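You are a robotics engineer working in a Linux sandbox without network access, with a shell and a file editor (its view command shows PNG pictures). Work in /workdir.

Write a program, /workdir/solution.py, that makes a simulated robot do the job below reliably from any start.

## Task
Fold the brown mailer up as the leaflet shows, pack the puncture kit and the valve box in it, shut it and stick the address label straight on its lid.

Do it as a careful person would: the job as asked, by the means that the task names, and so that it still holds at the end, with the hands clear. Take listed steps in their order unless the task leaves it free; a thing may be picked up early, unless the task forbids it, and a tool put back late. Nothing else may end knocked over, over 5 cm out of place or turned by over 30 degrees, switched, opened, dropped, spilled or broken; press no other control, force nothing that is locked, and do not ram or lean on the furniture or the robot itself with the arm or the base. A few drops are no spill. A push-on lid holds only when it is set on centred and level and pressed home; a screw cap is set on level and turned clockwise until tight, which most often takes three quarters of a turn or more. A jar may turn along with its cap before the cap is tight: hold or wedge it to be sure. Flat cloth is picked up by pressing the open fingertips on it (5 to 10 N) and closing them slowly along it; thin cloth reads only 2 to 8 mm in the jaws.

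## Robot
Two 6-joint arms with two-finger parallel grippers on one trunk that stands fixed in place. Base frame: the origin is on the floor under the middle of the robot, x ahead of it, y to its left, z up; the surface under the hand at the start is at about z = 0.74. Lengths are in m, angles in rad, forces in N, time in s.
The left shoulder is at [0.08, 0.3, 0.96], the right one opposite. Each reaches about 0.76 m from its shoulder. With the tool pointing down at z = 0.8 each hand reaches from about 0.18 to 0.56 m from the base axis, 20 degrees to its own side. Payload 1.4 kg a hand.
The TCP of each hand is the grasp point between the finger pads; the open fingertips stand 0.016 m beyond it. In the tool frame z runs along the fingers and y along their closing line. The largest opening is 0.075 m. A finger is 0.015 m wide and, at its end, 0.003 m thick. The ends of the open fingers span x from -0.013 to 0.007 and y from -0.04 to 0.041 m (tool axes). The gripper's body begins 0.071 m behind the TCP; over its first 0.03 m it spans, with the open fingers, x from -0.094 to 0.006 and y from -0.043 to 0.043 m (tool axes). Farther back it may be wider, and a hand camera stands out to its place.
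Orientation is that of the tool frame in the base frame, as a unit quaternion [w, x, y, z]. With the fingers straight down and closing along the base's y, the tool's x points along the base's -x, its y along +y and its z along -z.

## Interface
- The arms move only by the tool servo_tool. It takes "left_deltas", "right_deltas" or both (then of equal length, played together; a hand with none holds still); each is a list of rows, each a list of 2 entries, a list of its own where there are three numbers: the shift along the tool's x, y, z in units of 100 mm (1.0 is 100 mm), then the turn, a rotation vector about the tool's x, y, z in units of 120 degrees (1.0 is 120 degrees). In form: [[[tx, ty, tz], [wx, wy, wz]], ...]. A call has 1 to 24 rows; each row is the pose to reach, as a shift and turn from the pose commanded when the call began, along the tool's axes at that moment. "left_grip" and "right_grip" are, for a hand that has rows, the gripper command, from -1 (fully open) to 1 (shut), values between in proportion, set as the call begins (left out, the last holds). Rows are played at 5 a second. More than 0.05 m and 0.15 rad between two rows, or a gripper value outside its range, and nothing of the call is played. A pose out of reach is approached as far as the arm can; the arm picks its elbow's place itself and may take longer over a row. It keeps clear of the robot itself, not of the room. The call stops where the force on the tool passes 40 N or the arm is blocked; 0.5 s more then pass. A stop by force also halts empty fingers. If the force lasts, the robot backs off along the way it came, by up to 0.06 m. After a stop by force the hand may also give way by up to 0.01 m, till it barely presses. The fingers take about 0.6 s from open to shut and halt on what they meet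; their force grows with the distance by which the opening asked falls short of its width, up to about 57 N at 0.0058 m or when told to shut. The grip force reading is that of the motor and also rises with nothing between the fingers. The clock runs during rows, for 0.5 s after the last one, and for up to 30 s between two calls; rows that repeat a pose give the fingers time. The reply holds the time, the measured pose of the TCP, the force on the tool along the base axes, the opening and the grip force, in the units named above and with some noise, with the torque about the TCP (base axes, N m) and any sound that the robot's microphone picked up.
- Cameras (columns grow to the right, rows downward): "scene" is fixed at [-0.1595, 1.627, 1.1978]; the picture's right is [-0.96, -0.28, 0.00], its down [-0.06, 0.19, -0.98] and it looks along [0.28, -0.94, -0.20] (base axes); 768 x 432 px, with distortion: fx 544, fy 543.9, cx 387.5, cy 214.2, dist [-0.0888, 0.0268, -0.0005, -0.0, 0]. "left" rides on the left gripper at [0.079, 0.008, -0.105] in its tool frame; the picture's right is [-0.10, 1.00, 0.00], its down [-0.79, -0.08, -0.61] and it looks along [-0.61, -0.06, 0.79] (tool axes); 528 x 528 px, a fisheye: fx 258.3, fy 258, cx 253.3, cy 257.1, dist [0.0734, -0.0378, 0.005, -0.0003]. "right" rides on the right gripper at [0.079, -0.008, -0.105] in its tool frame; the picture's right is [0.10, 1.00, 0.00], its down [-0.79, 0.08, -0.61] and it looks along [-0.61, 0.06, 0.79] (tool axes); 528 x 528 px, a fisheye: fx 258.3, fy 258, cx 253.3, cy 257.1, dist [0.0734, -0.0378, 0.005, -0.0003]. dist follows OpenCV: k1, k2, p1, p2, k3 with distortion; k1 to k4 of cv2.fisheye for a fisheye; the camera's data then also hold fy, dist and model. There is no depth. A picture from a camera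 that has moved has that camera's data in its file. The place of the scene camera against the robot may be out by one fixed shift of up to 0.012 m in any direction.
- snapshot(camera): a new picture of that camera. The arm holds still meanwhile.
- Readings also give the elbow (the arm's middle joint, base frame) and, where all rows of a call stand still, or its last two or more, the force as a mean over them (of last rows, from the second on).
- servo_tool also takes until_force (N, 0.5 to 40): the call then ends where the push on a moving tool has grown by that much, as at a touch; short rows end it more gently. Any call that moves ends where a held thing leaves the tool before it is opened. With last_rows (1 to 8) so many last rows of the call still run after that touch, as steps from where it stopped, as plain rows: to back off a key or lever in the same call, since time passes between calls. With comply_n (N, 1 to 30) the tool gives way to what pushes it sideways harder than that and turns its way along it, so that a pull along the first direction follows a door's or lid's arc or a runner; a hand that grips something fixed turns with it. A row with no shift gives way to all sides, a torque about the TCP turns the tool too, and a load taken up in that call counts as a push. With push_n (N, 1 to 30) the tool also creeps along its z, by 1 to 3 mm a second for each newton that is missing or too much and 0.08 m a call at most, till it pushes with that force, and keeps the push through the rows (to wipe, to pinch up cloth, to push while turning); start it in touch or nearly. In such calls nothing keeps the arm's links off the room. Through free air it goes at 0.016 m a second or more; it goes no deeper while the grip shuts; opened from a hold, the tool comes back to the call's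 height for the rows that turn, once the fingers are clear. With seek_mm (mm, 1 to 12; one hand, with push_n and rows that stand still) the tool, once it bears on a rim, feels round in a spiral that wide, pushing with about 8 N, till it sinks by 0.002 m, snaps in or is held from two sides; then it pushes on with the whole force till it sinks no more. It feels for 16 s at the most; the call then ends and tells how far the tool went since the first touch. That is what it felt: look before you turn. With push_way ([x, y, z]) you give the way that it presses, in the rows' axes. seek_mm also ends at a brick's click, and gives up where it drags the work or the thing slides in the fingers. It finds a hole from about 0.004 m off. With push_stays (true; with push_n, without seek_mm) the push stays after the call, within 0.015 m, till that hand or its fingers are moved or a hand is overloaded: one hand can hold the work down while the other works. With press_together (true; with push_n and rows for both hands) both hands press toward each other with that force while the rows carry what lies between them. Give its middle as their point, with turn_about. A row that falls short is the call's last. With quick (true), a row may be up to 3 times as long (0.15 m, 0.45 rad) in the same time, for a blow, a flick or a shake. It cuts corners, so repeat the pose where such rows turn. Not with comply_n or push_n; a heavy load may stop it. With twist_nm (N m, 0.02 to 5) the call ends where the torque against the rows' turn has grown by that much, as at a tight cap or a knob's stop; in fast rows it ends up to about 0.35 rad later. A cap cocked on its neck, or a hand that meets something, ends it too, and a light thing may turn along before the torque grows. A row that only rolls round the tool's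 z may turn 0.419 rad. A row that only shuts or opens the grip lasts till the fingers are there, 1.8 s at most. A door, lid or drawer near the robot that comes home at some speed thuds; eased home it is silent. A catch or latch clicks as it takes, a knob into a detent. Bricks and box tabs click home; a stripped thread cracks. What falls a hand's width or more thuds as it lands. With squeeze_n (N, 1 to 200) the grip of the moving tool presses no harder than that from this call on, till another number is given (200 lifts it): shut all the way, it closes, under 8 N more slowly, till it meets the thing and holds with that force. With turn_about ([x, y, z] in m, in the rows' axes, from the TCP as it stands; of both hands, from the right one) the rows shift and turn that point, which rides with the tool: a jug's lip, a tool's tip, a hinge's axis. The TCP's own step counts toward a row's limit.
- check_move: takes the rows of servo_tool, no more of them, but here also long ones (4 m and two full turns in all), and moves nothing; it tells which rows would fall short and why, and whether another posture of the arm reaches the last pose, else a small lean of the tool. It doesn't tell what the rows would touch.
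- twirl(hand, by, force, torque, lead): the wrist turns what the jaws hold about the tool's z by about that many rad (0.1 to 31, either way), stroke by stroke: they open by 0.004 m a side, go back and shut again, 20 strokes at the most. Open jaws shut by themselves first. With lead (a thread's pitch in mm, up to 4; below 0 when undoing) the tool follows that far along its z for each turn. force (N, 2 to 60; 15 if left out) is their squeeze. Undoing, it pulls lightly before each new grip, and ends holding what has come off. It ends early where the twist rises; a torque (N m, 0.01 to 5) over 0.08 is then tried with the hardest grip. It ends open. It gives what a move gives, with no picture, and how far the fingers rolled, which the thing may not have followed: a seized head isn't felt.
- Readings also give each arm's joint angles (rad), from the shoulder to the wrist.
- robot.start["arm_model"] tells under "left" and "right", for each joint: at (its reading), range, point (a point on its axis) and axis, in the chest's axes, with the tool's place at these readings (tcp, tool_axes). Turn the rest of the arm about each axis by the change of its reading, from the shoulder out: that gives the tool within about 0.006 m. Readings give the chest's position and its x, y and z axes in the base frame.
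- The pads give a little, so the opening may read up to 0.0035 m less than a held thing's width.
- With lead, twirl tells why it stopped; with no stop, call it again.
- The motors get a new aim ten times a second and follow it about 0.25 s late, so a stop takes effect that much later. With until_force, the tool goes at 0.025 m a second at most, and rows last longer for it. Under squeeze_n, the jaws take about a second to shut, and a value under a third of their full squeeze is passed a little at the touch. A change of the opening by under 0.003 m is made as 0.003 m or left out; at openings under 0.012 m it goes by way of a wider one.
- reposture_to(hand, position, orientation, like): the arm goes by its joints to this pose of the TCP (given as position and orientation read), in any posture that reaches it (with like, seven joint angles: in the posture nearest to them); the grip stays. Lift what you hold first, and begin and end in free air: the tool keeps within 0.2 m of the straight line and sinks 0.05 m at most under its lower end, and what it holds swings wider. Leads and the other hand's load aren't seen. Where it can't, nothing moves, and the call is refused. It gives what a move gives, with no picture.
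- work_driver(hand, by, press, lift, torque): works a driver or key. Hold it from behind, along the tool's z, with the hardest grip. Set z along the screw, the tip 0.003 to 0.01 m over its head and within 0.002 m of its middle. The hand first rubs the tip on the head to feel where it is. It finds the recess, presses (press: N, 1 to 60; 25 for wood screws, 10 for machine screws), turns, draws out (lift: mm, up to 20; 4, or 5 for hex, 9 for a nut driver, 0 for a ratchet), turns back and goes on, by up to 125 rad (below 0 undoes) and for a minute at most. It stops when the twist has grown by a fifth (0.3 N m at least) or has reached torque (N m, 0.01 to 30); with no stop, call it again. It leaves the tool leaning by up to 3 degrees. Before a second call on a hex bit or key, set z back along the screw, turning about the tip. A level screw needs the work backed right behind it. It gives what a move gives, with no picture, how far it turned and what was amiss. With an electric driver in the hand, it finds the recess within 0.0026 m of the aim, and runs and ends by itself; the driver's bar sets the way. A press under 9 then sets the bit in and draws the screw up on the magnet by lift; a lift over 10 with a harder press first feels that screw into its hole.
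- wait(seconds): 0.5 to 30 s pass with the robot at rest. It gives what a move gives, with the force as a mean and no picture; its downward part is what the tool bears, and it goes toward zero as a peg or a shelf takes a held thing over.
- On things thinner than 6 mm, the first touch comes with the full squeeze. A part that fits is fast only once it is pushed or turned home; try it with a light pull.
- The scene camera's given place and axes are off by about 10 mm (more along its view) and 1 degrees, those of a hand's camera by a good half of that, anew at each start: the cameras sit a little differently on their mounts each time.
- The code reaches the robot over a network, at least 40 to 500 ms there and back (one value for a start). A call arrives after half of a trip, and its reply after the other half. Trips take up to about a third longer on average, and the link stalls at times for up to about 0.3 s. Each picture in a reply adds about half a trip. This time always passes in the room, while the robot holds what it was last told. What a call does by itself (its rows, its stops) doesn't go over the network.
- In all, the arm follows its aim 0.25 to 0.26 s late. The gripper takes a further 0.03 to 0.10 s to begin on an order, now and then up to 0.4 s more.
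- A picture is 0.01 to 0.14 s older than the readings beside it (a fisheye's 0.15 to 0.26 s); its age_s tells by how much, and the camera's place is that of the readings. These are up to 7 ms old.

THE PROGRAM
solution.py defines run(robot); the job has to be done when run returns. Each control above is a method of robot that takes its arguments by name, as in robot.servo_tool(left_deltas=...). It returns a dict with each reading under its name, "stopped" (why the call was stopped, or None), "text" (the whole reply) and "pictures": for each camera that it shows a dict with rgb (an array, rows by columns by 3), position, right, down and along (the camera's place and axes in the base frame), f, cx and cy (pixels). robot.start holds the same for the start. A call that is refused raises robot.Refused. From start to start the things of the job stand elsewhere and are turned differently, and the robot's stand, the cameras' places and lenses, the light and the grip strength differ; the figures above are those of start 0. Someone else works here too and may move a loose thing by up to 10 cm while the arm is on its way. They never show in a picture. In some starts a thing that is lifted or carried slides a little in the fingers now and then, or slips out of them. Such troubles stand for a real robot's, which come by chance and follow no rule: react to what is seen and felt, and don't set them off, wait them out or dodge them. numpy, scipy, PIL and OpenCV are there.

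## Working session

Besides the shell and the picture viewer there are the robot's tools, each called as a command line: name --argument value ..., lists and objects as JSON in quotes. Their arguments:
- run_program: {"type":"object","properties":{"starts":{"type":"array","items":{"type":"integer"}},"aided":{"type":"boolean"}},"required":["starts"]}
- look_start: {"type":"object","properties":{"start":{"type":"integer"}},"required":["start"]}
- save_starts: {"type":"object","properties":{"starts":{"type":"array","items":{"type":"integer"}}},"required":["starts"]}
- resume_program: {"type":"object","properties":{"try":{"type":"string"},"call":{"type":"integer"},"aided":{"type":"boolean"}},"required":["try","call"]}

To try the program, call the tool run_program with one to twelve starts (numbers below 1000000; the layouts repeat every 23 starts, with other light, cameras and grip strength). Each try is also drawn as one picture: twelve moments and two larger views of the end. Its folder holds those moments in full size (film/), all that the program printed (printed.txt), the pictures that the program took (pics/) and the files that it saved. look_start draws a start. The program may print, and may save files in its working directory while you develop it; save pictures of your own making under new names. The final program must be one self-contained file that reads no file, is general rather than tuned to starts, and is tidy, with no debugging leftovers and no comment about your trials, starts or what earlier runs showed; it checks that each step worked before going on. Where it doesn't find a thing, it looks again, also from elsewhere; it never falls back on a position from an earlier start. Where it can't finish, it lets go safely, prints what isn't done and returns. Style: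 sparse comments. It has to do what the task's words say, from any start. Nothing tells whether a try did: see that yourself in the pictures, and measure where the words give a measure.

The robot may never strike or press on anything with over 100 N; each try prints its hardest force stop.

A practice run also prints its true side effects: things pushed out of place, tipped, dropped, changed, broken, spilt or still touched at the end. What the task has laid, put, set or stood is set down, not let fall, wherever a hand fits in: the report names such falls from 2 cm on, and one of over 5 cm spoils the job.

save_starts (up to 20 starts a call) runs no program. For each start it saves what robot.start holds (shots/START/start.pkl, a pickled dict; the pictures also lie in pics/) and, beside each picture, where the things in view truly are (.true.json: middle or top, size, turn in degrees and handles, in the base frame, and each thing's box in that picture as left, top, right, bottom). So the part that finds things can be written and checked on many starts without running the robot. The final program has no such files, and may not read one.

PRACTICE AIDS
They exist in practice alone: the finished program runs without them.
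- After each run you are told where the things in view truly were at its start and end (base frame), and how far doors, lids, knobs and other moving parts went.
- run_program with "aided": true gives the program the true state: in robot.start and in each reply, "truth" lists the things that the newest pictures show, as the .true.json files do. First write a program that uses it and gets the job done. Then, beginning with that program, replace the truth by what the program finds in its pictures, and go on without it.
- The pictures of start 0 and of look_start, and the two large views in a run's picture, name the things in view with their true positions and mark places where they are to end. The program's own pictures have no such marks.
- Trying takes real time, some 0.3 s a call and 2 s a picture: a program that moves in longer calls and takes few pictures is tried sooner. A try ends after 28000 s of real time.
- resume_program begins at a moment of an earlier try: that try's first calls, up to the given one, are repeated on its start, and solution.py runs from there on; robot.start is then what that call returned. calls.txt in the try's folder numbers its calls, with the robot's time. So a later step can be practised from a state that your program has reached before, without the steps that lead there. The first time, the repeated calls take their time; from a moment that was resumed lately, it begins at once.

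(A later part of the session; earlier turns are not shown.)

```bash
cd /workdir/dev; wc -l *.py *.sh; cat build.sh; cat p5_steps.py
```

```text
   19 e15.py
   22 fitarm.py
   53 fitcol.py
   45 geo.py
   23 lay.py
   22 meas.py
   36 off.py
   48 p0_dev.py
  350 p1_arm.py
  297 p2_eyes.py
  161 p3_room.py
  219 p4_plan.py
  334 p5_steps.py
  138 p6_job.py
   18 show.py
   66 vis0.py
   75 x_common.py
    6 build.sh
    4 ev.sh
    4 lg.sh
 1940 total
#!/bin/bash
# build.sh main.py [run mark]
cd /workdir/dev
cat p1_arm.py p0_dev.py p[2-9]_*.py x_common.py $1 > ../solution.py
if [ -n "$2" ]; then f=$(ls ../runs/$(printf %03d $2)_*/$3.pkl); echo "RESUME = '$(base64 -w0 $f)'" >> ../solution.py; echo $f; grep -h "MARK $3" $(dirname $f)/log.txt; fi
python3 -c "import ast;ast.parse(open('../solution.py').read())"


# ---------------------------------------------------------------- the steps

def polar(angle):
    return vec(np.cos(rad(angle)), np.sin(rad(angle)))


def chain_end(hinge, lengths, bends):
    """Where a row of panels ends, on its outer face, and the last one's slope; seen along the creases."""
    slopes = np.cumsum(bends)
    return vec(hinge, CARD / 2) + polar(slopes) @ lengths + CARD / 2 * polar(slopes[-1] - 90), slopes[-1]


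class Side:
    """Poses for work at one side of the mailer: the jaws close along u, which runs outward; lengths in mm."""

    def __init__(self, out, flip, along, pitch):
        self.turn, self.flip, self.along, self.pitch = rz(rad(out)), flip, along, pitch

    def key(self, u, z, lean, gap=0, push=(0, 0), finger=1):
        """The end of the outer finger (or, with -1, the inner) at (u, z), the hand leaning outward."""
        R = self.turn @ tool(90 * self.flip, self.pitch, lean * self.flip)
        corner = R @ vec(6 * np.sign(self.pitch), -finger * self.flip * gap / 2, 0) * MM
        tip = self.turn @ vec(u, self.along, z) * MM - corner
        return Key(tip, R, gap * MM, wrench(self.turn @ vec(push[0], 0, push[1]), corner))


def sides(out, alongs, pitches=(-20, -10, 0, 10, 20, 30)):
    return [Side(out, *way) for way in product((1, -1), alongs, pitches)]


def slack(key):
    return key._replace(push=SLACK)


def with_parts(name):
    return [part for part in NAMES if MOVES_WITH[INDEX[part], INDEX[name]]]


class Press(Hold):
    """A fingertip presses on the card."""

    def __init__(self, states, points, force):
        ways = [stylus((*point, CARD), R, -force * UP) for point in points for R in TILTS]
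        keys = pick(stacked(ways), (slice(None), None))
        self.offer(ways, keys, states, 2 * from_card(hand_balls(*keys[:3]), states, skip=3)[:, 0] - MM, len(ways))

    def take(self, job, arm, seat):
        above = slack(seat)._replace(tip=seat.tip + 10 * MM * UP)
        if job.eyes.rocked:
            job.room.go(arm, *placed(above._replace(tip=seat.tip + 60 * MM * UP), job.state), 0)
            job.follow(arm, [above], 0.03)
            job.eyes.rocked = False
        job.approach(arm, above)
        job.follow(arm, [slack(seat), seat], 0.02)
        job.eyes.moved()

    def release(self, job, arm, seat):
        job.leave(arm, -0.03 * arm.aim[1][:, 2])


class Pinch(Hold):
    """A standing panel is pinched from above, and the wall that it belongs to is stood upright."""

    def __init__(self, states, name, points, force=0):
        self.name, self.wall, self.force = name, name.split("_")[0], force
        ways, state = list(product(points, (1, -1), (-55, -45, -30, -15, 0, 15, 30, 45, 55))), states[0]
        upright = bent(state, **{self.wall: 90})
        keys = stacked([stacked([self.at(way, state, 40, 36), self.at(way, state, 0, 36), self.at(way, upright, press=force)]) for way in ways])
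        centres = hand_balls(*keys[:3])
        room = np.minimum(from_card(centres[:, :2], [state], [name], skip=3).min(1), from_card(centres[:, 2], states[1:] + [upright], [name], skip=3))
        self.offer(ways, keys, [state, state, upright], 2 * room - 1e-4 * np.abs([way[2] for way in ways]), len(ways))

    def at(self, way, state, off=0, gap=CARD, press=0, lift=0):
        (x, y), flip, pitch = way
        shape, along = local_shape(state), rz(rad(pitch)) @ vec(0, -np.sign(y), 0)
        R = shape.R[INDEX[self.name]] @ np.array([np.cross(flip * UP, along), flip * UP, along]).T
        return Key(shape.at(self.name, x, y + off * np.sign(y)) + (lift * MM - TABLE) * UP, R, gap * MM, wrench(-press * UP))

    def grip(self, job, arm, way):
        job.approach(arm, self.at(way, job.state, 40, 36))
        job.follow(arm, [self.at(way, job.state, 0, 36)], 0.04)
        job.body.settle(arm)
        job.squeeze(arm, 22)
        job.eyes.moved(3 * MM, 3)

    def take(self, job, arm, way, upright=89):
        self.grip(job, arm, way)
        angles = np.linspace(job.eyes.angle(self.wall), upright, 3)
        job.follow(arm, [self.at(way, bent(job.state, **{self.wall: angle}), press=3) for angle in angles], 0.03, 1)
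        job.eyes.expect(3, **{self.wall: upright})

    def release(self, job, arm, way):
        job.follow(arm, [self.at(way, job.state)], 0.03, 1)
        job.unclasp(arm, 40)
        job.follow(arm, [self.at(way, job.state, 45, 40)], 0.05)
        job.eyes.expect(**{self.wall: None})
        job.eyes.moved(2 * MM, 1)

    def do(self, job, arm, way, seat):
        self.take(job, arm, way, 93)
        job.dwell(2)
        self.release(job, arm, way)


def handle(states, force=0):
    return Pinch(states, "front", [(x, -88) for x in (-45, -25, 0, 25, 45)], force)


class Prise(Step):
    """One fingertip stands on the card while the other, squeezing a flat panel's edge, swings it up till the crease sets."""

    def __init__(self, state, name, out, hinge, length, alongs, angle):
        self.name, self.hinge, self.length, self.angle = name, hinge, length, angle
        self.rest = max(0, deg(state[2 + INDEX[name]]))
        ways = sides(out, alongs, (-10, 0, 10, 20))
        keys = stacked([stacked(self.path(way)[1::3]) for way in ways])
        room = 8 * MM + 2 * from_card(hand_balls(*keys[:3]), [state], with_parts(name), skip=6).min(-1)
        self.offer(ways, keys, [state] * 4, np.minimum(room, ENOUGH) - 1e-4 * np.abs([way.pitch for way in ways]))

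    def path(self, way):
        foot = vec(self.hinge + self.length * np.cos(rad(self.rest)) - 70, CARD)
        key = partial(way.key, lean=2.4, gap=75, finger=-1)
        drop = self.length * np.sin(rad(self.rest))
        keys = [key(foot[0], 13 + drop), key(*foot), key(*foot)._replace(push=wrench(-10 * UP)), key(*foot, push=(0, -28))]
        keys[-1].push[1] *= 0.75
        for angle in np.linspace(self.rest, self.angle, 7):
            span = vec(self.hinge, 0) + self.length * polar(angle) - foot
            lean = np.arcsin(drop / norm(span)) - np.arctan2(span[1], span[0])
            keys.append(way.key(*foot, deg(lean), np.sqrt(span @ span - drop ** 2), (-6, -28), -1))
        return keys

    def do(self, job, arm, way, seat):
        keys = self.path(way)
        job.approach(arm, keys[0])
        job.follow(arm, keys[1:4], 0.02)
        job.follow(arm, keys[3:4], 0.02, 1, squeeze_n=16, rest=6)
        for part in (keys[4:7], keys[7:9], keys[9:]): job.follow(arm, part, 0.01, 1)
        peek()
        job.follow(arm, [keys[-1]._replace(push=keys[-1].push / 3)], 0.02, -1, squeeze_n=200)
        job.leave(arm)


def finger_skin():
    """Points on a finger, from the end of its gripping face; y runs toward its back."""
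    up = np.arange(0, 57, 2.0)
    back, thick = np.interp(up, (0, 22, 36, 56), (5, 16, 27, 56)), np.interp(up, (0, 16, 32, 56), (3, 5.5, 10, 20))
    return np.vstack([np.c_[x, y, -up] for x, share in ((6 + 0 * up, 1), (3 - back / 2, 1), (-back, 0.6)) for y in (0 * up, share * thick)]) * MM


SKIN = finger_skin()


def spring_back(angle):
    return 0.6 * (angle - 12)


def easiest_paths(ease, turning):
    """For each tilt at the middle key: the cost of the easiest run of tilts through all keys, and that run."""
    cost, middle = np.exp(-np.maximum(ease, -0.05) / 0.006), ease.shape[1] // 2
    total, runs = cost[:, middle].copy(), [np.arange(len(ease))]
    for columns in (range(middle), range(ease.shape[1] - 1, middle, -1)):
        so_far, came = 0, []
        for k in columns:
            options = so_far + cost[:, k] + turning
            came.append(options.argmin(1))
            so_far = options.min(1)
        total += so_far
        runs.reverse()
        for step in came[::-1]:
            runs.append(step[runs[-1]])
    return total, np.transpose(runs)


class Fold(Step):
    """A fingertip pushes a panel round its crease from behind. A route lists (angle, x, y, force), with places on the flat blank."""

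    def __init__(self, state, name, touched, routes, seats, press, gap=0.0, dwell=6):
        self.name, self.touched, self.gap, self.dwell = name, touched, gap, dwell
        self.angles = np.linspace(deg(state[2 + INDEX[name]]), routes[0][-1][0], 8)
        self.states = [self.bent(state, angle) for angle in self.angles]
        usable = np.abs(TILTS[:, 2, 1]) > (0.3 if gap else -1)
        turns, self.tilts = TURNS[usable][:, usable], TILTS[usable]
        self.turning = np.where(turns < rad(37), 0.08 * turns, 1e6)
        self.routes = [self.follow(np.transpose([np.interp(self.angles, *np.transpose(route)[[0, k]]) for k in (1, 2, 3)]))
                       for route in routes]
        self.hold = Press(self.states, seats, press)

    def bent(self, state, angle):
        return bent(state, **{self.name: angle})

    def leading(self, state, lead):
        return 1 + lead

    def touch(self, shape, point, normal):
        """Where the pushing finger's end is when it bears on the card at or beside the point, and by how much it leads the rest."""
        R = self.tilts
        lower = -np.sign(R[:, 2, 1] + 1e-9)[:, None] * R[..., 1]
        skin = SKIN[:, :1] * R[:, None, :, 0] + SKIN[:, 1:2] * lower[:, None] + SKIN[:, 2:] * R[:, None, :, 2]
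        if not self.gap:
            skin = np.concatenate([skin, skin - 2 * SKIN[:, 1:2] * lower[:, None]], 1)
        upper = np.resize(SKIN[:, 2], skin.shape[1]) < -0.02
        end, lead, some = np.tile(point, (len(R), 1)), np.zeros(len(R)), np.arange(len(R))
        for share in (0.8, 0.8, 0.8, 1):
            depth = np.full(skin[some].shape[:2], -0.03)
            for k in map(INDEX.get, self.touched):
                local = (end[some, None] + skin[some] - shape.t[k]) @ shape.R[k]
                depth = np.maximum(depth, np.where(beyond_outline(k, local[..., :2]) < 0, local[..., 2] + CARD / 2 * MM, -1))
            sunk = np.maximum(depth.max(1), -6 * MM)
            end[some] -= sunk[:, None] * normal
            lead[some] = depth[:, ~upper].max(1) - depth[:, upper].max(1)
            lack = np.maximum(TABLE - end[some, 2] - skin[some, :, 2].min(1), 0)
            end[some] += (share * lack / R[some, 2, 2])[:, None] * R[some, :, 2]
            some = some[lack > 0]
        return end, lower, lead

    def follow(self, marks):
        """For each tilt of the hand: keys that just touch the card, how well they do, and the way in."""
        R, keys, merit, gap = self.tilts, [], [], np.full(len(self.tilts), self.gap)
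        for state, (x, y, force) in zip(self.states, marks):
            shape = local_shape(state)
            k = min(map(INDEX.get, self.touched), key=lambda k: beyond_outline(k, vec(x, y) * MM))
            point, normal = shape.at(NAMES[k], x, y), shape.R[k][:, 2]
            end, lower, lead = self.touch(shape, point, normal)
            tip = end - self.gap / 2 * lower - TABLE * UP
            slant = np.minimum(R[..., 2] @ normal, 0)
            push = force * (1 + slant ** 2)[:, None] * unit(normal - slant[:, None] * R[..., 2])
            keys.append(Key(tip, R, gap, np.stack([push, np.cross(self.gap / 2 * lower, push)], 1)))
            centres = hand_balls(tip, R, gap)
            body = card_distance(shape, centres[:, FINGERS:] + TABLE * UP) - RADII[FINGERS:centres.shape[1]]
            overlap = -beyond_outline(k, ((end - shape.t[k]) @ shape.R[k])[:, :2])
            merit.append(np.min([8 * MM + 2 * from_card(centres, [state], self.touched, skip=3), 4 * MM + 2 * body.min(1),
                                 0.1 * (slant + 0.95), 8 * MM + 3 * overlap,
                                 0.05 + (end - point) @ normal, self.leading(state, lead)], 0))
            if len(keys) == 1:
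                away = tip - 0.012 * (R[..., 2] + normal)
                away[:, 2] = np.maximum(away[:, 2], np.minimum(tip[:, 2] + 8 * MM, 0.025))
        return Key(*(np.swapaxes(a, 0, 1) for a in stacked(keys))), np.transpose(merit), away

    def candidates(self, room, arm, pose):
        found, columns = [], np.arange(len(self.states))
        for keys, merit, away in self.routes:
            ease, centres = self.ease(room, arm, keys, pose)
            ease = np.minimum(ease, merit)
            cost, runs = easiest_paths(np.minimum(ease, 0.03), self.turning)
            for run in runs[np.argsort(cost)[:8]]:
                least = ease[run, columns].min()
                found.append((min(least, ENOUGH) + 0.2 * least - 5e-4 * self.turning[run[1:], run[:-1]].sum() / 0.08,
                              arm, (pick(keys, (run, columns)), away[run[0]]), centres[run, columns]))
        return found

    def do(self, job, arm, way, seat):
        keys = [pick(way[0], k) for k in range(len(self.states))]
        outside = slack(keys[0])._replace(tip=way[1])
        low = self.gap and keys[0].tip[2] < 0.02
        job.approach(arm, outside)
        if low:
            job.follow(arm, [outside._replace(tip=np.r_[outside.tip[:2], keys[0].tip[2]], push=wrench(-UP))], 0.02)
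        job.follow(arm, [keys[0]._replace(push=keys[0].push / 2 - wrench(2 * UP * low))], 0.02)
        job.bear(arm, keys[1:] + keys[-1:])
        job.dwell(self.dwell)
        job.follow(arm, [slack(key) for key, angle in zip(keys, self.angles) if angle > spring_back(self.angles[-1]) - 20][::-1], 0.08)
        job.leave(arm, -0.04 * arm.aim[1][:, 2])


class Tilt(Fold):
    """With the back wall held down, the base is swung up: that opens the way to get behind the wall."""

    def bent(self, state, angle):
        return np.r_[bent(state, back=angle), rad(angle)]


class Ear(Fold):
    """An ear is pushed low down and with the very fingertip, or its wall would bend instead."""

    def __init__(self, state, name):
        self.wall = NAMES[PARENT[INDEX[name]]]
        x, y = 123 * (1 if name.endswith("_r") else -1), 75 * (1 if self.wall == "back" else -1)
        super().__init__(state, name, [name], [[(0, x, y, 1), (80, x, 1.05 * y, 1.3), (150, x, y, 1.5)]], list(product((-45, -20, 0, 20, 45), (-30, 0, 25))), 12, dwell=3)

    def bent(self, state, angle):
        return bent(state, **{self.name: angle, self.wall: deg(state[2 + INDEX[self.wall]]) - 6 * np.sin(rad(min(angle, 90)))})

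    def leading(self, state, lead):
        return np.maximum(0.012 + 2 * lead, 0.009 + 0.2 * lead) + 0.04 * np.sin(state[2 + INDEX[self.name]]) ** 4


class Roll(Step):
    """The side is swung up by its end; with the jaws astride it, the inner wall is turned down and pinched home."""
    # Outer, top and inner crease angles; the hand's lean; the jaws' gap; the force.
    RISE = ((5, 6, 5, 42, 0, 1), (14, 16, 10, 42, 0, 2), (30, 23, 11, 42, 10, 2), (50, 21, 9, 42, 30, 2), (70, 18, 7, 42, 50, 2),
            (90, 18, 7, 42, 66, 3), (92, 36, 13, 38, 68, 4))
    OVER = ((91, 61, 13, 24, 66, 4), (90, 80, 23, 14, 58, 4), (90, 91, 42, 7, 47, 4), (90, 92, 58, 2, 35, 4), (90, 92, 70, 0, 26, 3))

    def __init__(self, state, end):
        self.name, parts = "inner" + end, [name + end for name in ("outer", "top", "inner")]
        ways = sides(0 if end == "_r" else 180, (-15, -5, 5), range(-30, 41, 10))
        marks = ((0, 0, 0, 0, 0, 0),) + (self.RISE + self.OVER)[1::2]
        keys = stacked([stacked(self.under(way)[1:2] + [self.at(way, *mark) for mark in marks[1:]]) for way in ways])
        room = 8 * MM + 2 * from_card(hand_balls(*keys[:3]), [state], parts + ["front_ear" + end, "back_ear" + end], skip=6).min(-1)
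        states = [bent(state, front=90, **dict(zip(parts, mark))) for mark in marks]
        self.offer(ways, keys, states, np.minimum(room, ENOUGH) - 1e-4 * np.abs([way.pitch for way in ways]))
        self.hold = handle([state] + states, 12)

    def under(self, way):
        return [way.key(214, 12, 38), way.key(210, 1, 38), way.key(188, 1, 38, 0, (-2, -1))]

    def at(self, way, outer, top, inner, lean, gap, force):
        """The inner finger behind the side's end: the edge bears on the finger till the fingertip bears on the card."""
        slopes = np.cumsum((outer, top, inner))
        edge = vec(83.2, CARD / 2) + polar(slopes) @ (55.1, 6.8, 53.5) + CARD / 2 * polar(slopes[-1] - 90)
        slope = max(slopes[-1], 99 - lean)
        point = edge - np.interp(slope, (140, 230), (13, 10)) * polar(slope) + np.interp(slope, (100, 230), (2.5, 0)) * polar(slope - 90)
        return way.key(*point, lean, gap, force * polar(slope + 90), -1)

    def do(self, job, arm, way, seat):
        holder = job.room.other(arm)
        job.approach(arm, self.under(way)[0])
        job.follow(arm, self.under(way)[1:2], 0.02)
        job.follow(holder, [self.hold.at(seat, job.state, lift=24)], 0.04, 1)
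        job.follow(arm, self.under(way)[2:], 0.02)
        job.follow(holder, [self.hold.at(seat, job.state, press=press) for press in (0, 12)], 0.03, 1)
        for mark in self.RISE + self.OVER:
            job.follow(arm, [self.at(way, *mark)], 0.05)
        astride = way.key(75, 18, 0, 28, finger=0)
        job.follow(arm, [astride], 0.02)
        job.squeeze(arm, 10)
        for press in (0, 8, 16, 24):
            job.follow(arm, [way.key(80, 18, 0, 10, (0, -press), 0)], 0.02, 1, rest=3)
        peek(); job.eyes.view(arm)
        job.follow(arm, [way.key(80, 18, 0, 10, finger=0)], 0.02, 1)
        job.unclasp(arm, 28)
        job.leave(arm, 60 * MM * UP)
```

```bash
cd /workdir/dev; cat p6_job.py; cat e15.py; cat x_common.py
```

```text
# ---------------------------------------------------------------- the job

class Job:
    def __init__(self, robot):
        self.body = Body(robot)
        self.eyes = Eyes(self.body)
        self.room = Room(self.body, self.eyes)

    @property
    def state(self):
        return self.eyes.x[:STATE].copy()

    def look(self, arm, reaches=(12, 8, 5, 3, 3)):
        view = self.eyes.view(arm)
        n = self.eyes.fit([view], reaches)
        report(self, n, [view])  # DEV
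        return n

    def follow(self, arm, keys, speed, grip=None, **options):
        turn = rz(self.state[2])
        path = [(*placed(key, self.state), key.push @ turn.T) for key in keys]
        return self.body.play({arm: path}, speed, {arm: 1 - 2 * keys[0].gap / WIDE if grip is None else grip}, **options)

    def bear(self, arm, keys, speed=0.05, most=20):
        """Follow the keys against a resistance, pushing harder or softer than they say as it turns out to need."""
        extra = 0
        for key in keys:
            force = np.clip(norm(key.push[0]) + extra, 0.01, most)
            self.follow(arm, [key._replace(push=key.push * force / norm(key.push[0]))], speed)
            extra = force + np.clip(0.8 * arm.shortfall(unit(arm.push[0])), -3, 3) - norm(key.push[0])
            log("    bear %.1f" % force)  # DEV
        return force

    def squeeze(self, arm, force):
        self.body.play({arm: [(*arm.aim, arm.push)]}, grips={arm: 1}, rest=8, squeeze_n=force)

    def unclasp(self, arm, gap):
        self.body.play({arm: [(*arm.aim, arm.push)]}, grips={arm: 1 - 2 * gap * MM / WIDE}, rest=3, squeeze_n=200)

    def dwell(self, seconds):
        self.body.take(self.body.robot.wait(seconds=seconds))

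    def approach(self, arm, key):
        """Bring the hand to a key in free air, and set it right by a look from there."""
        self.room.go(arm, *placed(key, self.state), key.gap)
        self.body.settle(arm)
        self.look(arm)
        self.follow(arm, [key], 0.03)
        self.body.settle(arm)

    def park(self, arm):
        if norm(arm.aim[0] - self.room.home(arm)[0]) > 0.02:
            self.room.go(arm, *self.room.home(arm))
        if arm.adrift:
            self.body.resync(arm)

    def leave(self, arm, by=20 * MM * UP):
        tip, R = arm.aim
        self.body.play({arm: [(tip, R), (tip + by, R)]}, 0.05)
        self.eyes.moved(2 * MM, 1)

    def slide(self, goal, keys):
        """Slide the mailer under a fingertip of each hand."""
        arms, start = self.body.arms, self.state[:3]
        self.park(arms[1])
        for arm, key in zip(arms, keys):
            self.approach(arm, slack(key)._replace(tip=key.tip + 10 * MM * UP))

        def both(poses, lift, press, speed):
            self.body.play({arm: [(tip + lift * UP, R, wrench(-press * UP)) for tip, R in zip(*placed(key, poses))]
                            for arm, key in zip(arms, keys)}, speed)

        both(start[None], 0, 0, 0.02)
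        both(start[None], 0, 5, 0.02)
        both(between(start, goal, 12), 0, 5, 0.06)
        both(goal[None], 0, 0, 0.03)
        both(goal[None], 0.02, 0, 0.04)
        self.eyes.moved(8 * MM, 4, goal)
        self.eyes.fit([self.eyes.view(arm) for arm in arms], (30, 20, 12, 8, 5, 3, 3))
        report(self, 0)  # DEV
        log("  slid to", self.state[:2] * 1e3, deg(self.state[2]), "goal", goal[:2] * 1e3, deg(goal[2]))  # DEV

    def make_room(self, options, later):
        """Slide the mailer, if need be, to where the step can be done."""
        goal = None
        for _ in range(14):
            plan = options.best(self.room, self.state)
            floor = Floor(self.room, self.state)
            if plan.score > 0.8 * ENOUGH:
                break
            if goal is None or not np.isfinite(floor.cost[goal]):
                hope, goal = floor.place_for(options, later)
                log("  place", plan.score, hope, floor.poses[goal, :2] * 1e3, deg(floor.poses[goal, 2]))  # DEV
            if goal is None or plan.score > hope - 3 * MM or travel(floor.start, floor.poses[goal]) < 0.008:
                break
            for most in (0.22, 0.14, 0.08, 0.04):
                stop = floor.next_stop(goal, most)
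                score, keys = sliders(self.room, self.state, stop)
                if score > 0.012:
                    break
            log("  sliders", most, score, [k.tip * 1e3 for k in keys])  # DEV
            self.slide(stop, keys)
        return plan

    def carry(self, goal):
        """Drag the mailer by its front wall."""
        hold, poses, found = handle([self.state]), between(self.state[:3], goal, 8), []
        for arm in self.body.arms:
            ease = ease_at(self.room, arm, pick(hold.keys, (slice(None), slice(None), None)), poses)[0].min((1, 2))
            ease = np.minimum(np.minimum(ease, hold.merit), 0.03) - 1e-4 * np.abs([way[0][0] for way in hold.ways])
            found.append((ease.max(), arm.side, arm, hold.ways[ease.argmax()]))
        score, _, arm, way = max(found)
        log("  carry", score, arm.name, way)  # DEV
        self.park(self.room.other(arm))
        hold.grip(self, arm, way)
        key, poses = hold.at(way, self.state, lift=5), between(self.state[:3], goal, 12)
        self.body.play({arm: list(zip(*placed(key, poses)))}, 0.06)
        self.eyes.moved(4 * MM, 3, poses[-1])
        hold.release(self, arm, way)
        self.look(arm, (20, 12, 8, 5, 3, 3))

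    def perform(self, step, later=()):
        plan = step.best(self.room, self.state)
        log("PLAN", step.name, "%.1f" % (plan.score * 1e3), plan.arm.name, describe(step, plan))  # DEV
        holder = self.room.other(plan.arm)
        if step.hold:
            self.park(plan.arm)
            step.hold.take(self, holder, plan.seat)
        else:
            self.park(holder)
        step.do(self, *plan[1:])
        sync(self)  # DEV
        if step.hold:
            self.park(plan.arm)
            step.hold.release(self, holder, plan.seat)
        self.eyes.rocked = isinstance(step, Tilt)
BASE = list(product((-45, -20, 0, 20, 45), (10, 35)))
FRONT = ["front", "front_ear_l", "front_ear_r"]
def tilt_(): return Tilt(J.state, "back", FRONT, [[(0, x, -108, 1.5), (30, x, -106, 1.5), (82, x, -100, 1.5)] for x in (-35, 35)], list(product((-50, -25, 0, 25, 50), (88, 98))), 20, 0.03, 4)
def front(): return Fold(J.state, "front", FRONT, [[(0, x, -108, 4), (60, x, -106, 4.5), (138, x, -103, 5)] for x in (-35, 35)], BASE, 24, 0.03, 4)
def back(): return Fold(J.state, "back", ["back", "lid", "wing_l", "wing_r"], [[(30, s * 90, 168, 1.5), (60, s * 80, 160, 1.5), (95, s * 55, 135, 2), (125, s * 20, 105, 4), (146, s * 20, 105, 7)] for s in (-1, 1)], list(product((-115, 115), (-40, -15))), 14, dwell=25)
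def ear(name): return Ear(J.state, name)
def prise(end): return Prise(J.state, "top" + end, 0 if end == "_r" else 180, 141.7, 56.9, (0,), 42)
def main():
    if not RESUME: calibrate(); mark("cal")
    todo = [("prised", lambda: Prise(J.state, "front", -90, 61.5, 55, (-60, -35, 35, 60), 28)), ("tilt", tilt_), ("front", front), ("back", back), ("carry", lambda: J.carry(vec(0.41, 0.08, rad(-88))))] + [(n, partial(ear, n)) for n in ("front_ear_l", "front_ear_r", "back_ear_l", "back_ear_r")]
    todo += [("stand", lambda: Pinch([J.state], "back_ear_r", [(110, 82), (118, 82)]))]
    for end in ("_r", "_l"): todo += [("roll" + end, lambda end=end: Roll(J.state, end))]
    J.n = getattr(J, "n", 0); E.rocked = J.n == 2
    for name, make in todo[J.n:UPTO]:
        step = make()
        if step: J.perform(step)
        else: sync(J)
        J.n += 1; mark(name)
UPTO = 11


RESUME = None
def tilt(R): return "b", np.round(-R[:, 2], 2).tolist(), "cam", np.round(R[:, 0], 2).tolist()
def describe(step, plan):
    def d(w):
        if w is None: return ""
        if isinstance(w, Key): return f"{np.round(w.tip * 1e3)} {hpl(w.R)}"
        if hasattr(w, "__dict__"): return str([v for k, v in vars(w).items() if np.isscalar(v)])
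        return " ".join("%d/%d/%d" % hpl(R) for R in w[0].R) if isinstance(w[0], Key) else str(w)
    return d(plan.way) + " seat " + d(plan.seat)
def hpl(R):
    h, l, p = Rotation.from_matrix(R @ DOWN.T).as_euler("ZXY", degrees=True); return round(h), round(-p), round(l)
def overlay(J, view):
    im = np.clip(view.rgb[..., ::-1], 0, 255).astype(np.uint8); im = cv2.resize(im, None, fx=2, fy=2, interpolation=cv2.INTER_CUBIC)
    k, pts, pix, nor, beh = J.eyes.shape.edges(view)
    for p, b in zip(pix, beh): cv2.circle(im, (int(round(p[0] * 2 + 0.5)), int(round(p[1] * 2 + 0.5))), 1, (0, 255, 0) if b < 0 else (255, 128, 0), -1)
    tip, R = view.arm.pose
    for s in (1, -1):
        for x in (-6, 6):
            p = view.project(tip + R @ vec(x * MM, s * view.gap / 2, 0)); cv2.circle(im, (int(round(p[0] * 2 + 0.5)), int(round(p[1] * 2 + 0.5))), 2, (0, 0, 255), -1)
    return im[::-1, ::-1]
def report(job, n, views=()):
    for v in views: cv2.imwrite("ov_%03d_%s.jpg" % (CALLS[0], v.arm.name[0]), overlay(job, v))
    x = job.eyes.x; t = true_pose() if "brown mailer" in TRUTH else x[:3]
    bad = {k: (round(job.eyes.angle(k)), round(TRUTH[k]["now"])) for k in NAMES[1:] if k in TRUTH and abs(job.eyes.angle(k) - TRUTH[k]["now"]) > 2.5}
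    log("  fit", n, "off", (x[:2] - t[:2]) * 1e3, "%.1f" % ((deg(x[2] - t[2]) + 180) % 360 - 180), bad)
def sync(job):
    peek()
    job.eyes.expect(3, **{k: TRUTH[k]["now"] for k in NAMES[1:] if k in TRUTH and abs(job.eyes.angle(k) - TRUTH[k]["now"]) > 2})
    t = true_pose(); turn, shift = job.offset
    job.eyes.moved(2 * MM, 1, np.r_[(rz(turn) @ np.r_[t[:2], 0])[:2] + shift, t[2] + turn])
    log("  SYNC", {k: round(job.eyes.angle(k)) for k in NAMES[1:] if abs(job.eyes.angle(k)) > 2})
def peek(camera="scene"):
    B.robot.snapshot(camera=camera)
def mark(name):
    J.body.robot = None
    import sys, types
    m = sys.modules.setdefault(Job.__module__, types.ModuleType(Job.__module__))
    for k, v in list(globals().items()):
        if isinstance(v, type) and not hasattr(m, k): setattr(m, k, v)
    pickle.dump((CALLS[0], J, dict(TRUTH), dict(LASTT)), open(name + ".pkl", "wb"))
    J.body.robot = SPY
    print("mark", name, CALLS[0]); log("MARK", name, CALLS[0])
def calibrate():
    E.moved(3 * MM, 1, true_pose())
    t = TRUTH["address label"]; TRUTH["label feeder"] = dict(centre=vec(*t["centre"]) + rz(rad(t["yaw"])) @ vec(0, 0.026, 0), yaw=t["yaw"])
    for name, key, size in (("feeder", "label feeder", (0.125, 0.125, 0.08)), ("kit", "puncture kit", (0.095, 0.05, 0.016)), ("valves", "valve box", (0.085, 0.045, 0.016))):
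        if key in TRUTH:
            t = TRUTH[key]; J.room.blocks[name] = Block(*t["centre"][:2], rad(t["yaw"]), size)
    views = [E.view(a, B.robot.start['pictures'][a.name]) for a in B.arms]
    E.fit(views, (30, 22, 16, 10, 6, 4, 3))
    for a, o in ((B.right, B.left), (B.left, B.right)):
        s = a.side
        J.park(o)
        for d, h, p, l in (((0.03, 0.04, 0.17), -20, 5, 0), ((0.05, 0.08, 0.1), -70, 15, 0), ((0, 0.05, 0.09), 20, 20, -20), ((0, 0.02, 0.05), -40, 20, 0)):
            t = vec(*E.x[:2], TABLE) + vec(d[0], s * d[1], d[2]); Rt = tool(s * h, p, s * l)
            while not a.reaches(t, Rt): t = t + 0.01 * unit(vec(0.25, s * 0.3, t[2]) - t)
            J.room.go(a, t, Rt, 0)
            J.look(a, (20, 14, 8, 5, 3, 3))
    t = true_pose(); turn = E.x[2] - t[2]; J.offset = turn, E.x[:2] - (rz(turn) @ np.r_[t[:2], 0])[:2]
def run(robot):
    global B, E, J, SPY
    SPY = Spy(robot)
    if RESUME:
        import base64, io
        class U(pickle.Unpickler):
            def find_class(s, m, n): return globals()[n] if n in globals() and not m.startswith("numpy") else super().find_class(m, n)
        CALLS[0], J, t, l = U(io.BytesIO(base64.b64decode(RESUME))).load()
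        TRUTH.update(t); LASTT.update(l); J.body.robot = SPY
    else:
        J = Job(SPY)
    B, E = J.body, J.eyes
    try: main()
    finally: pickle.dump(REC, open('rec.pkl', 'wb'))
```

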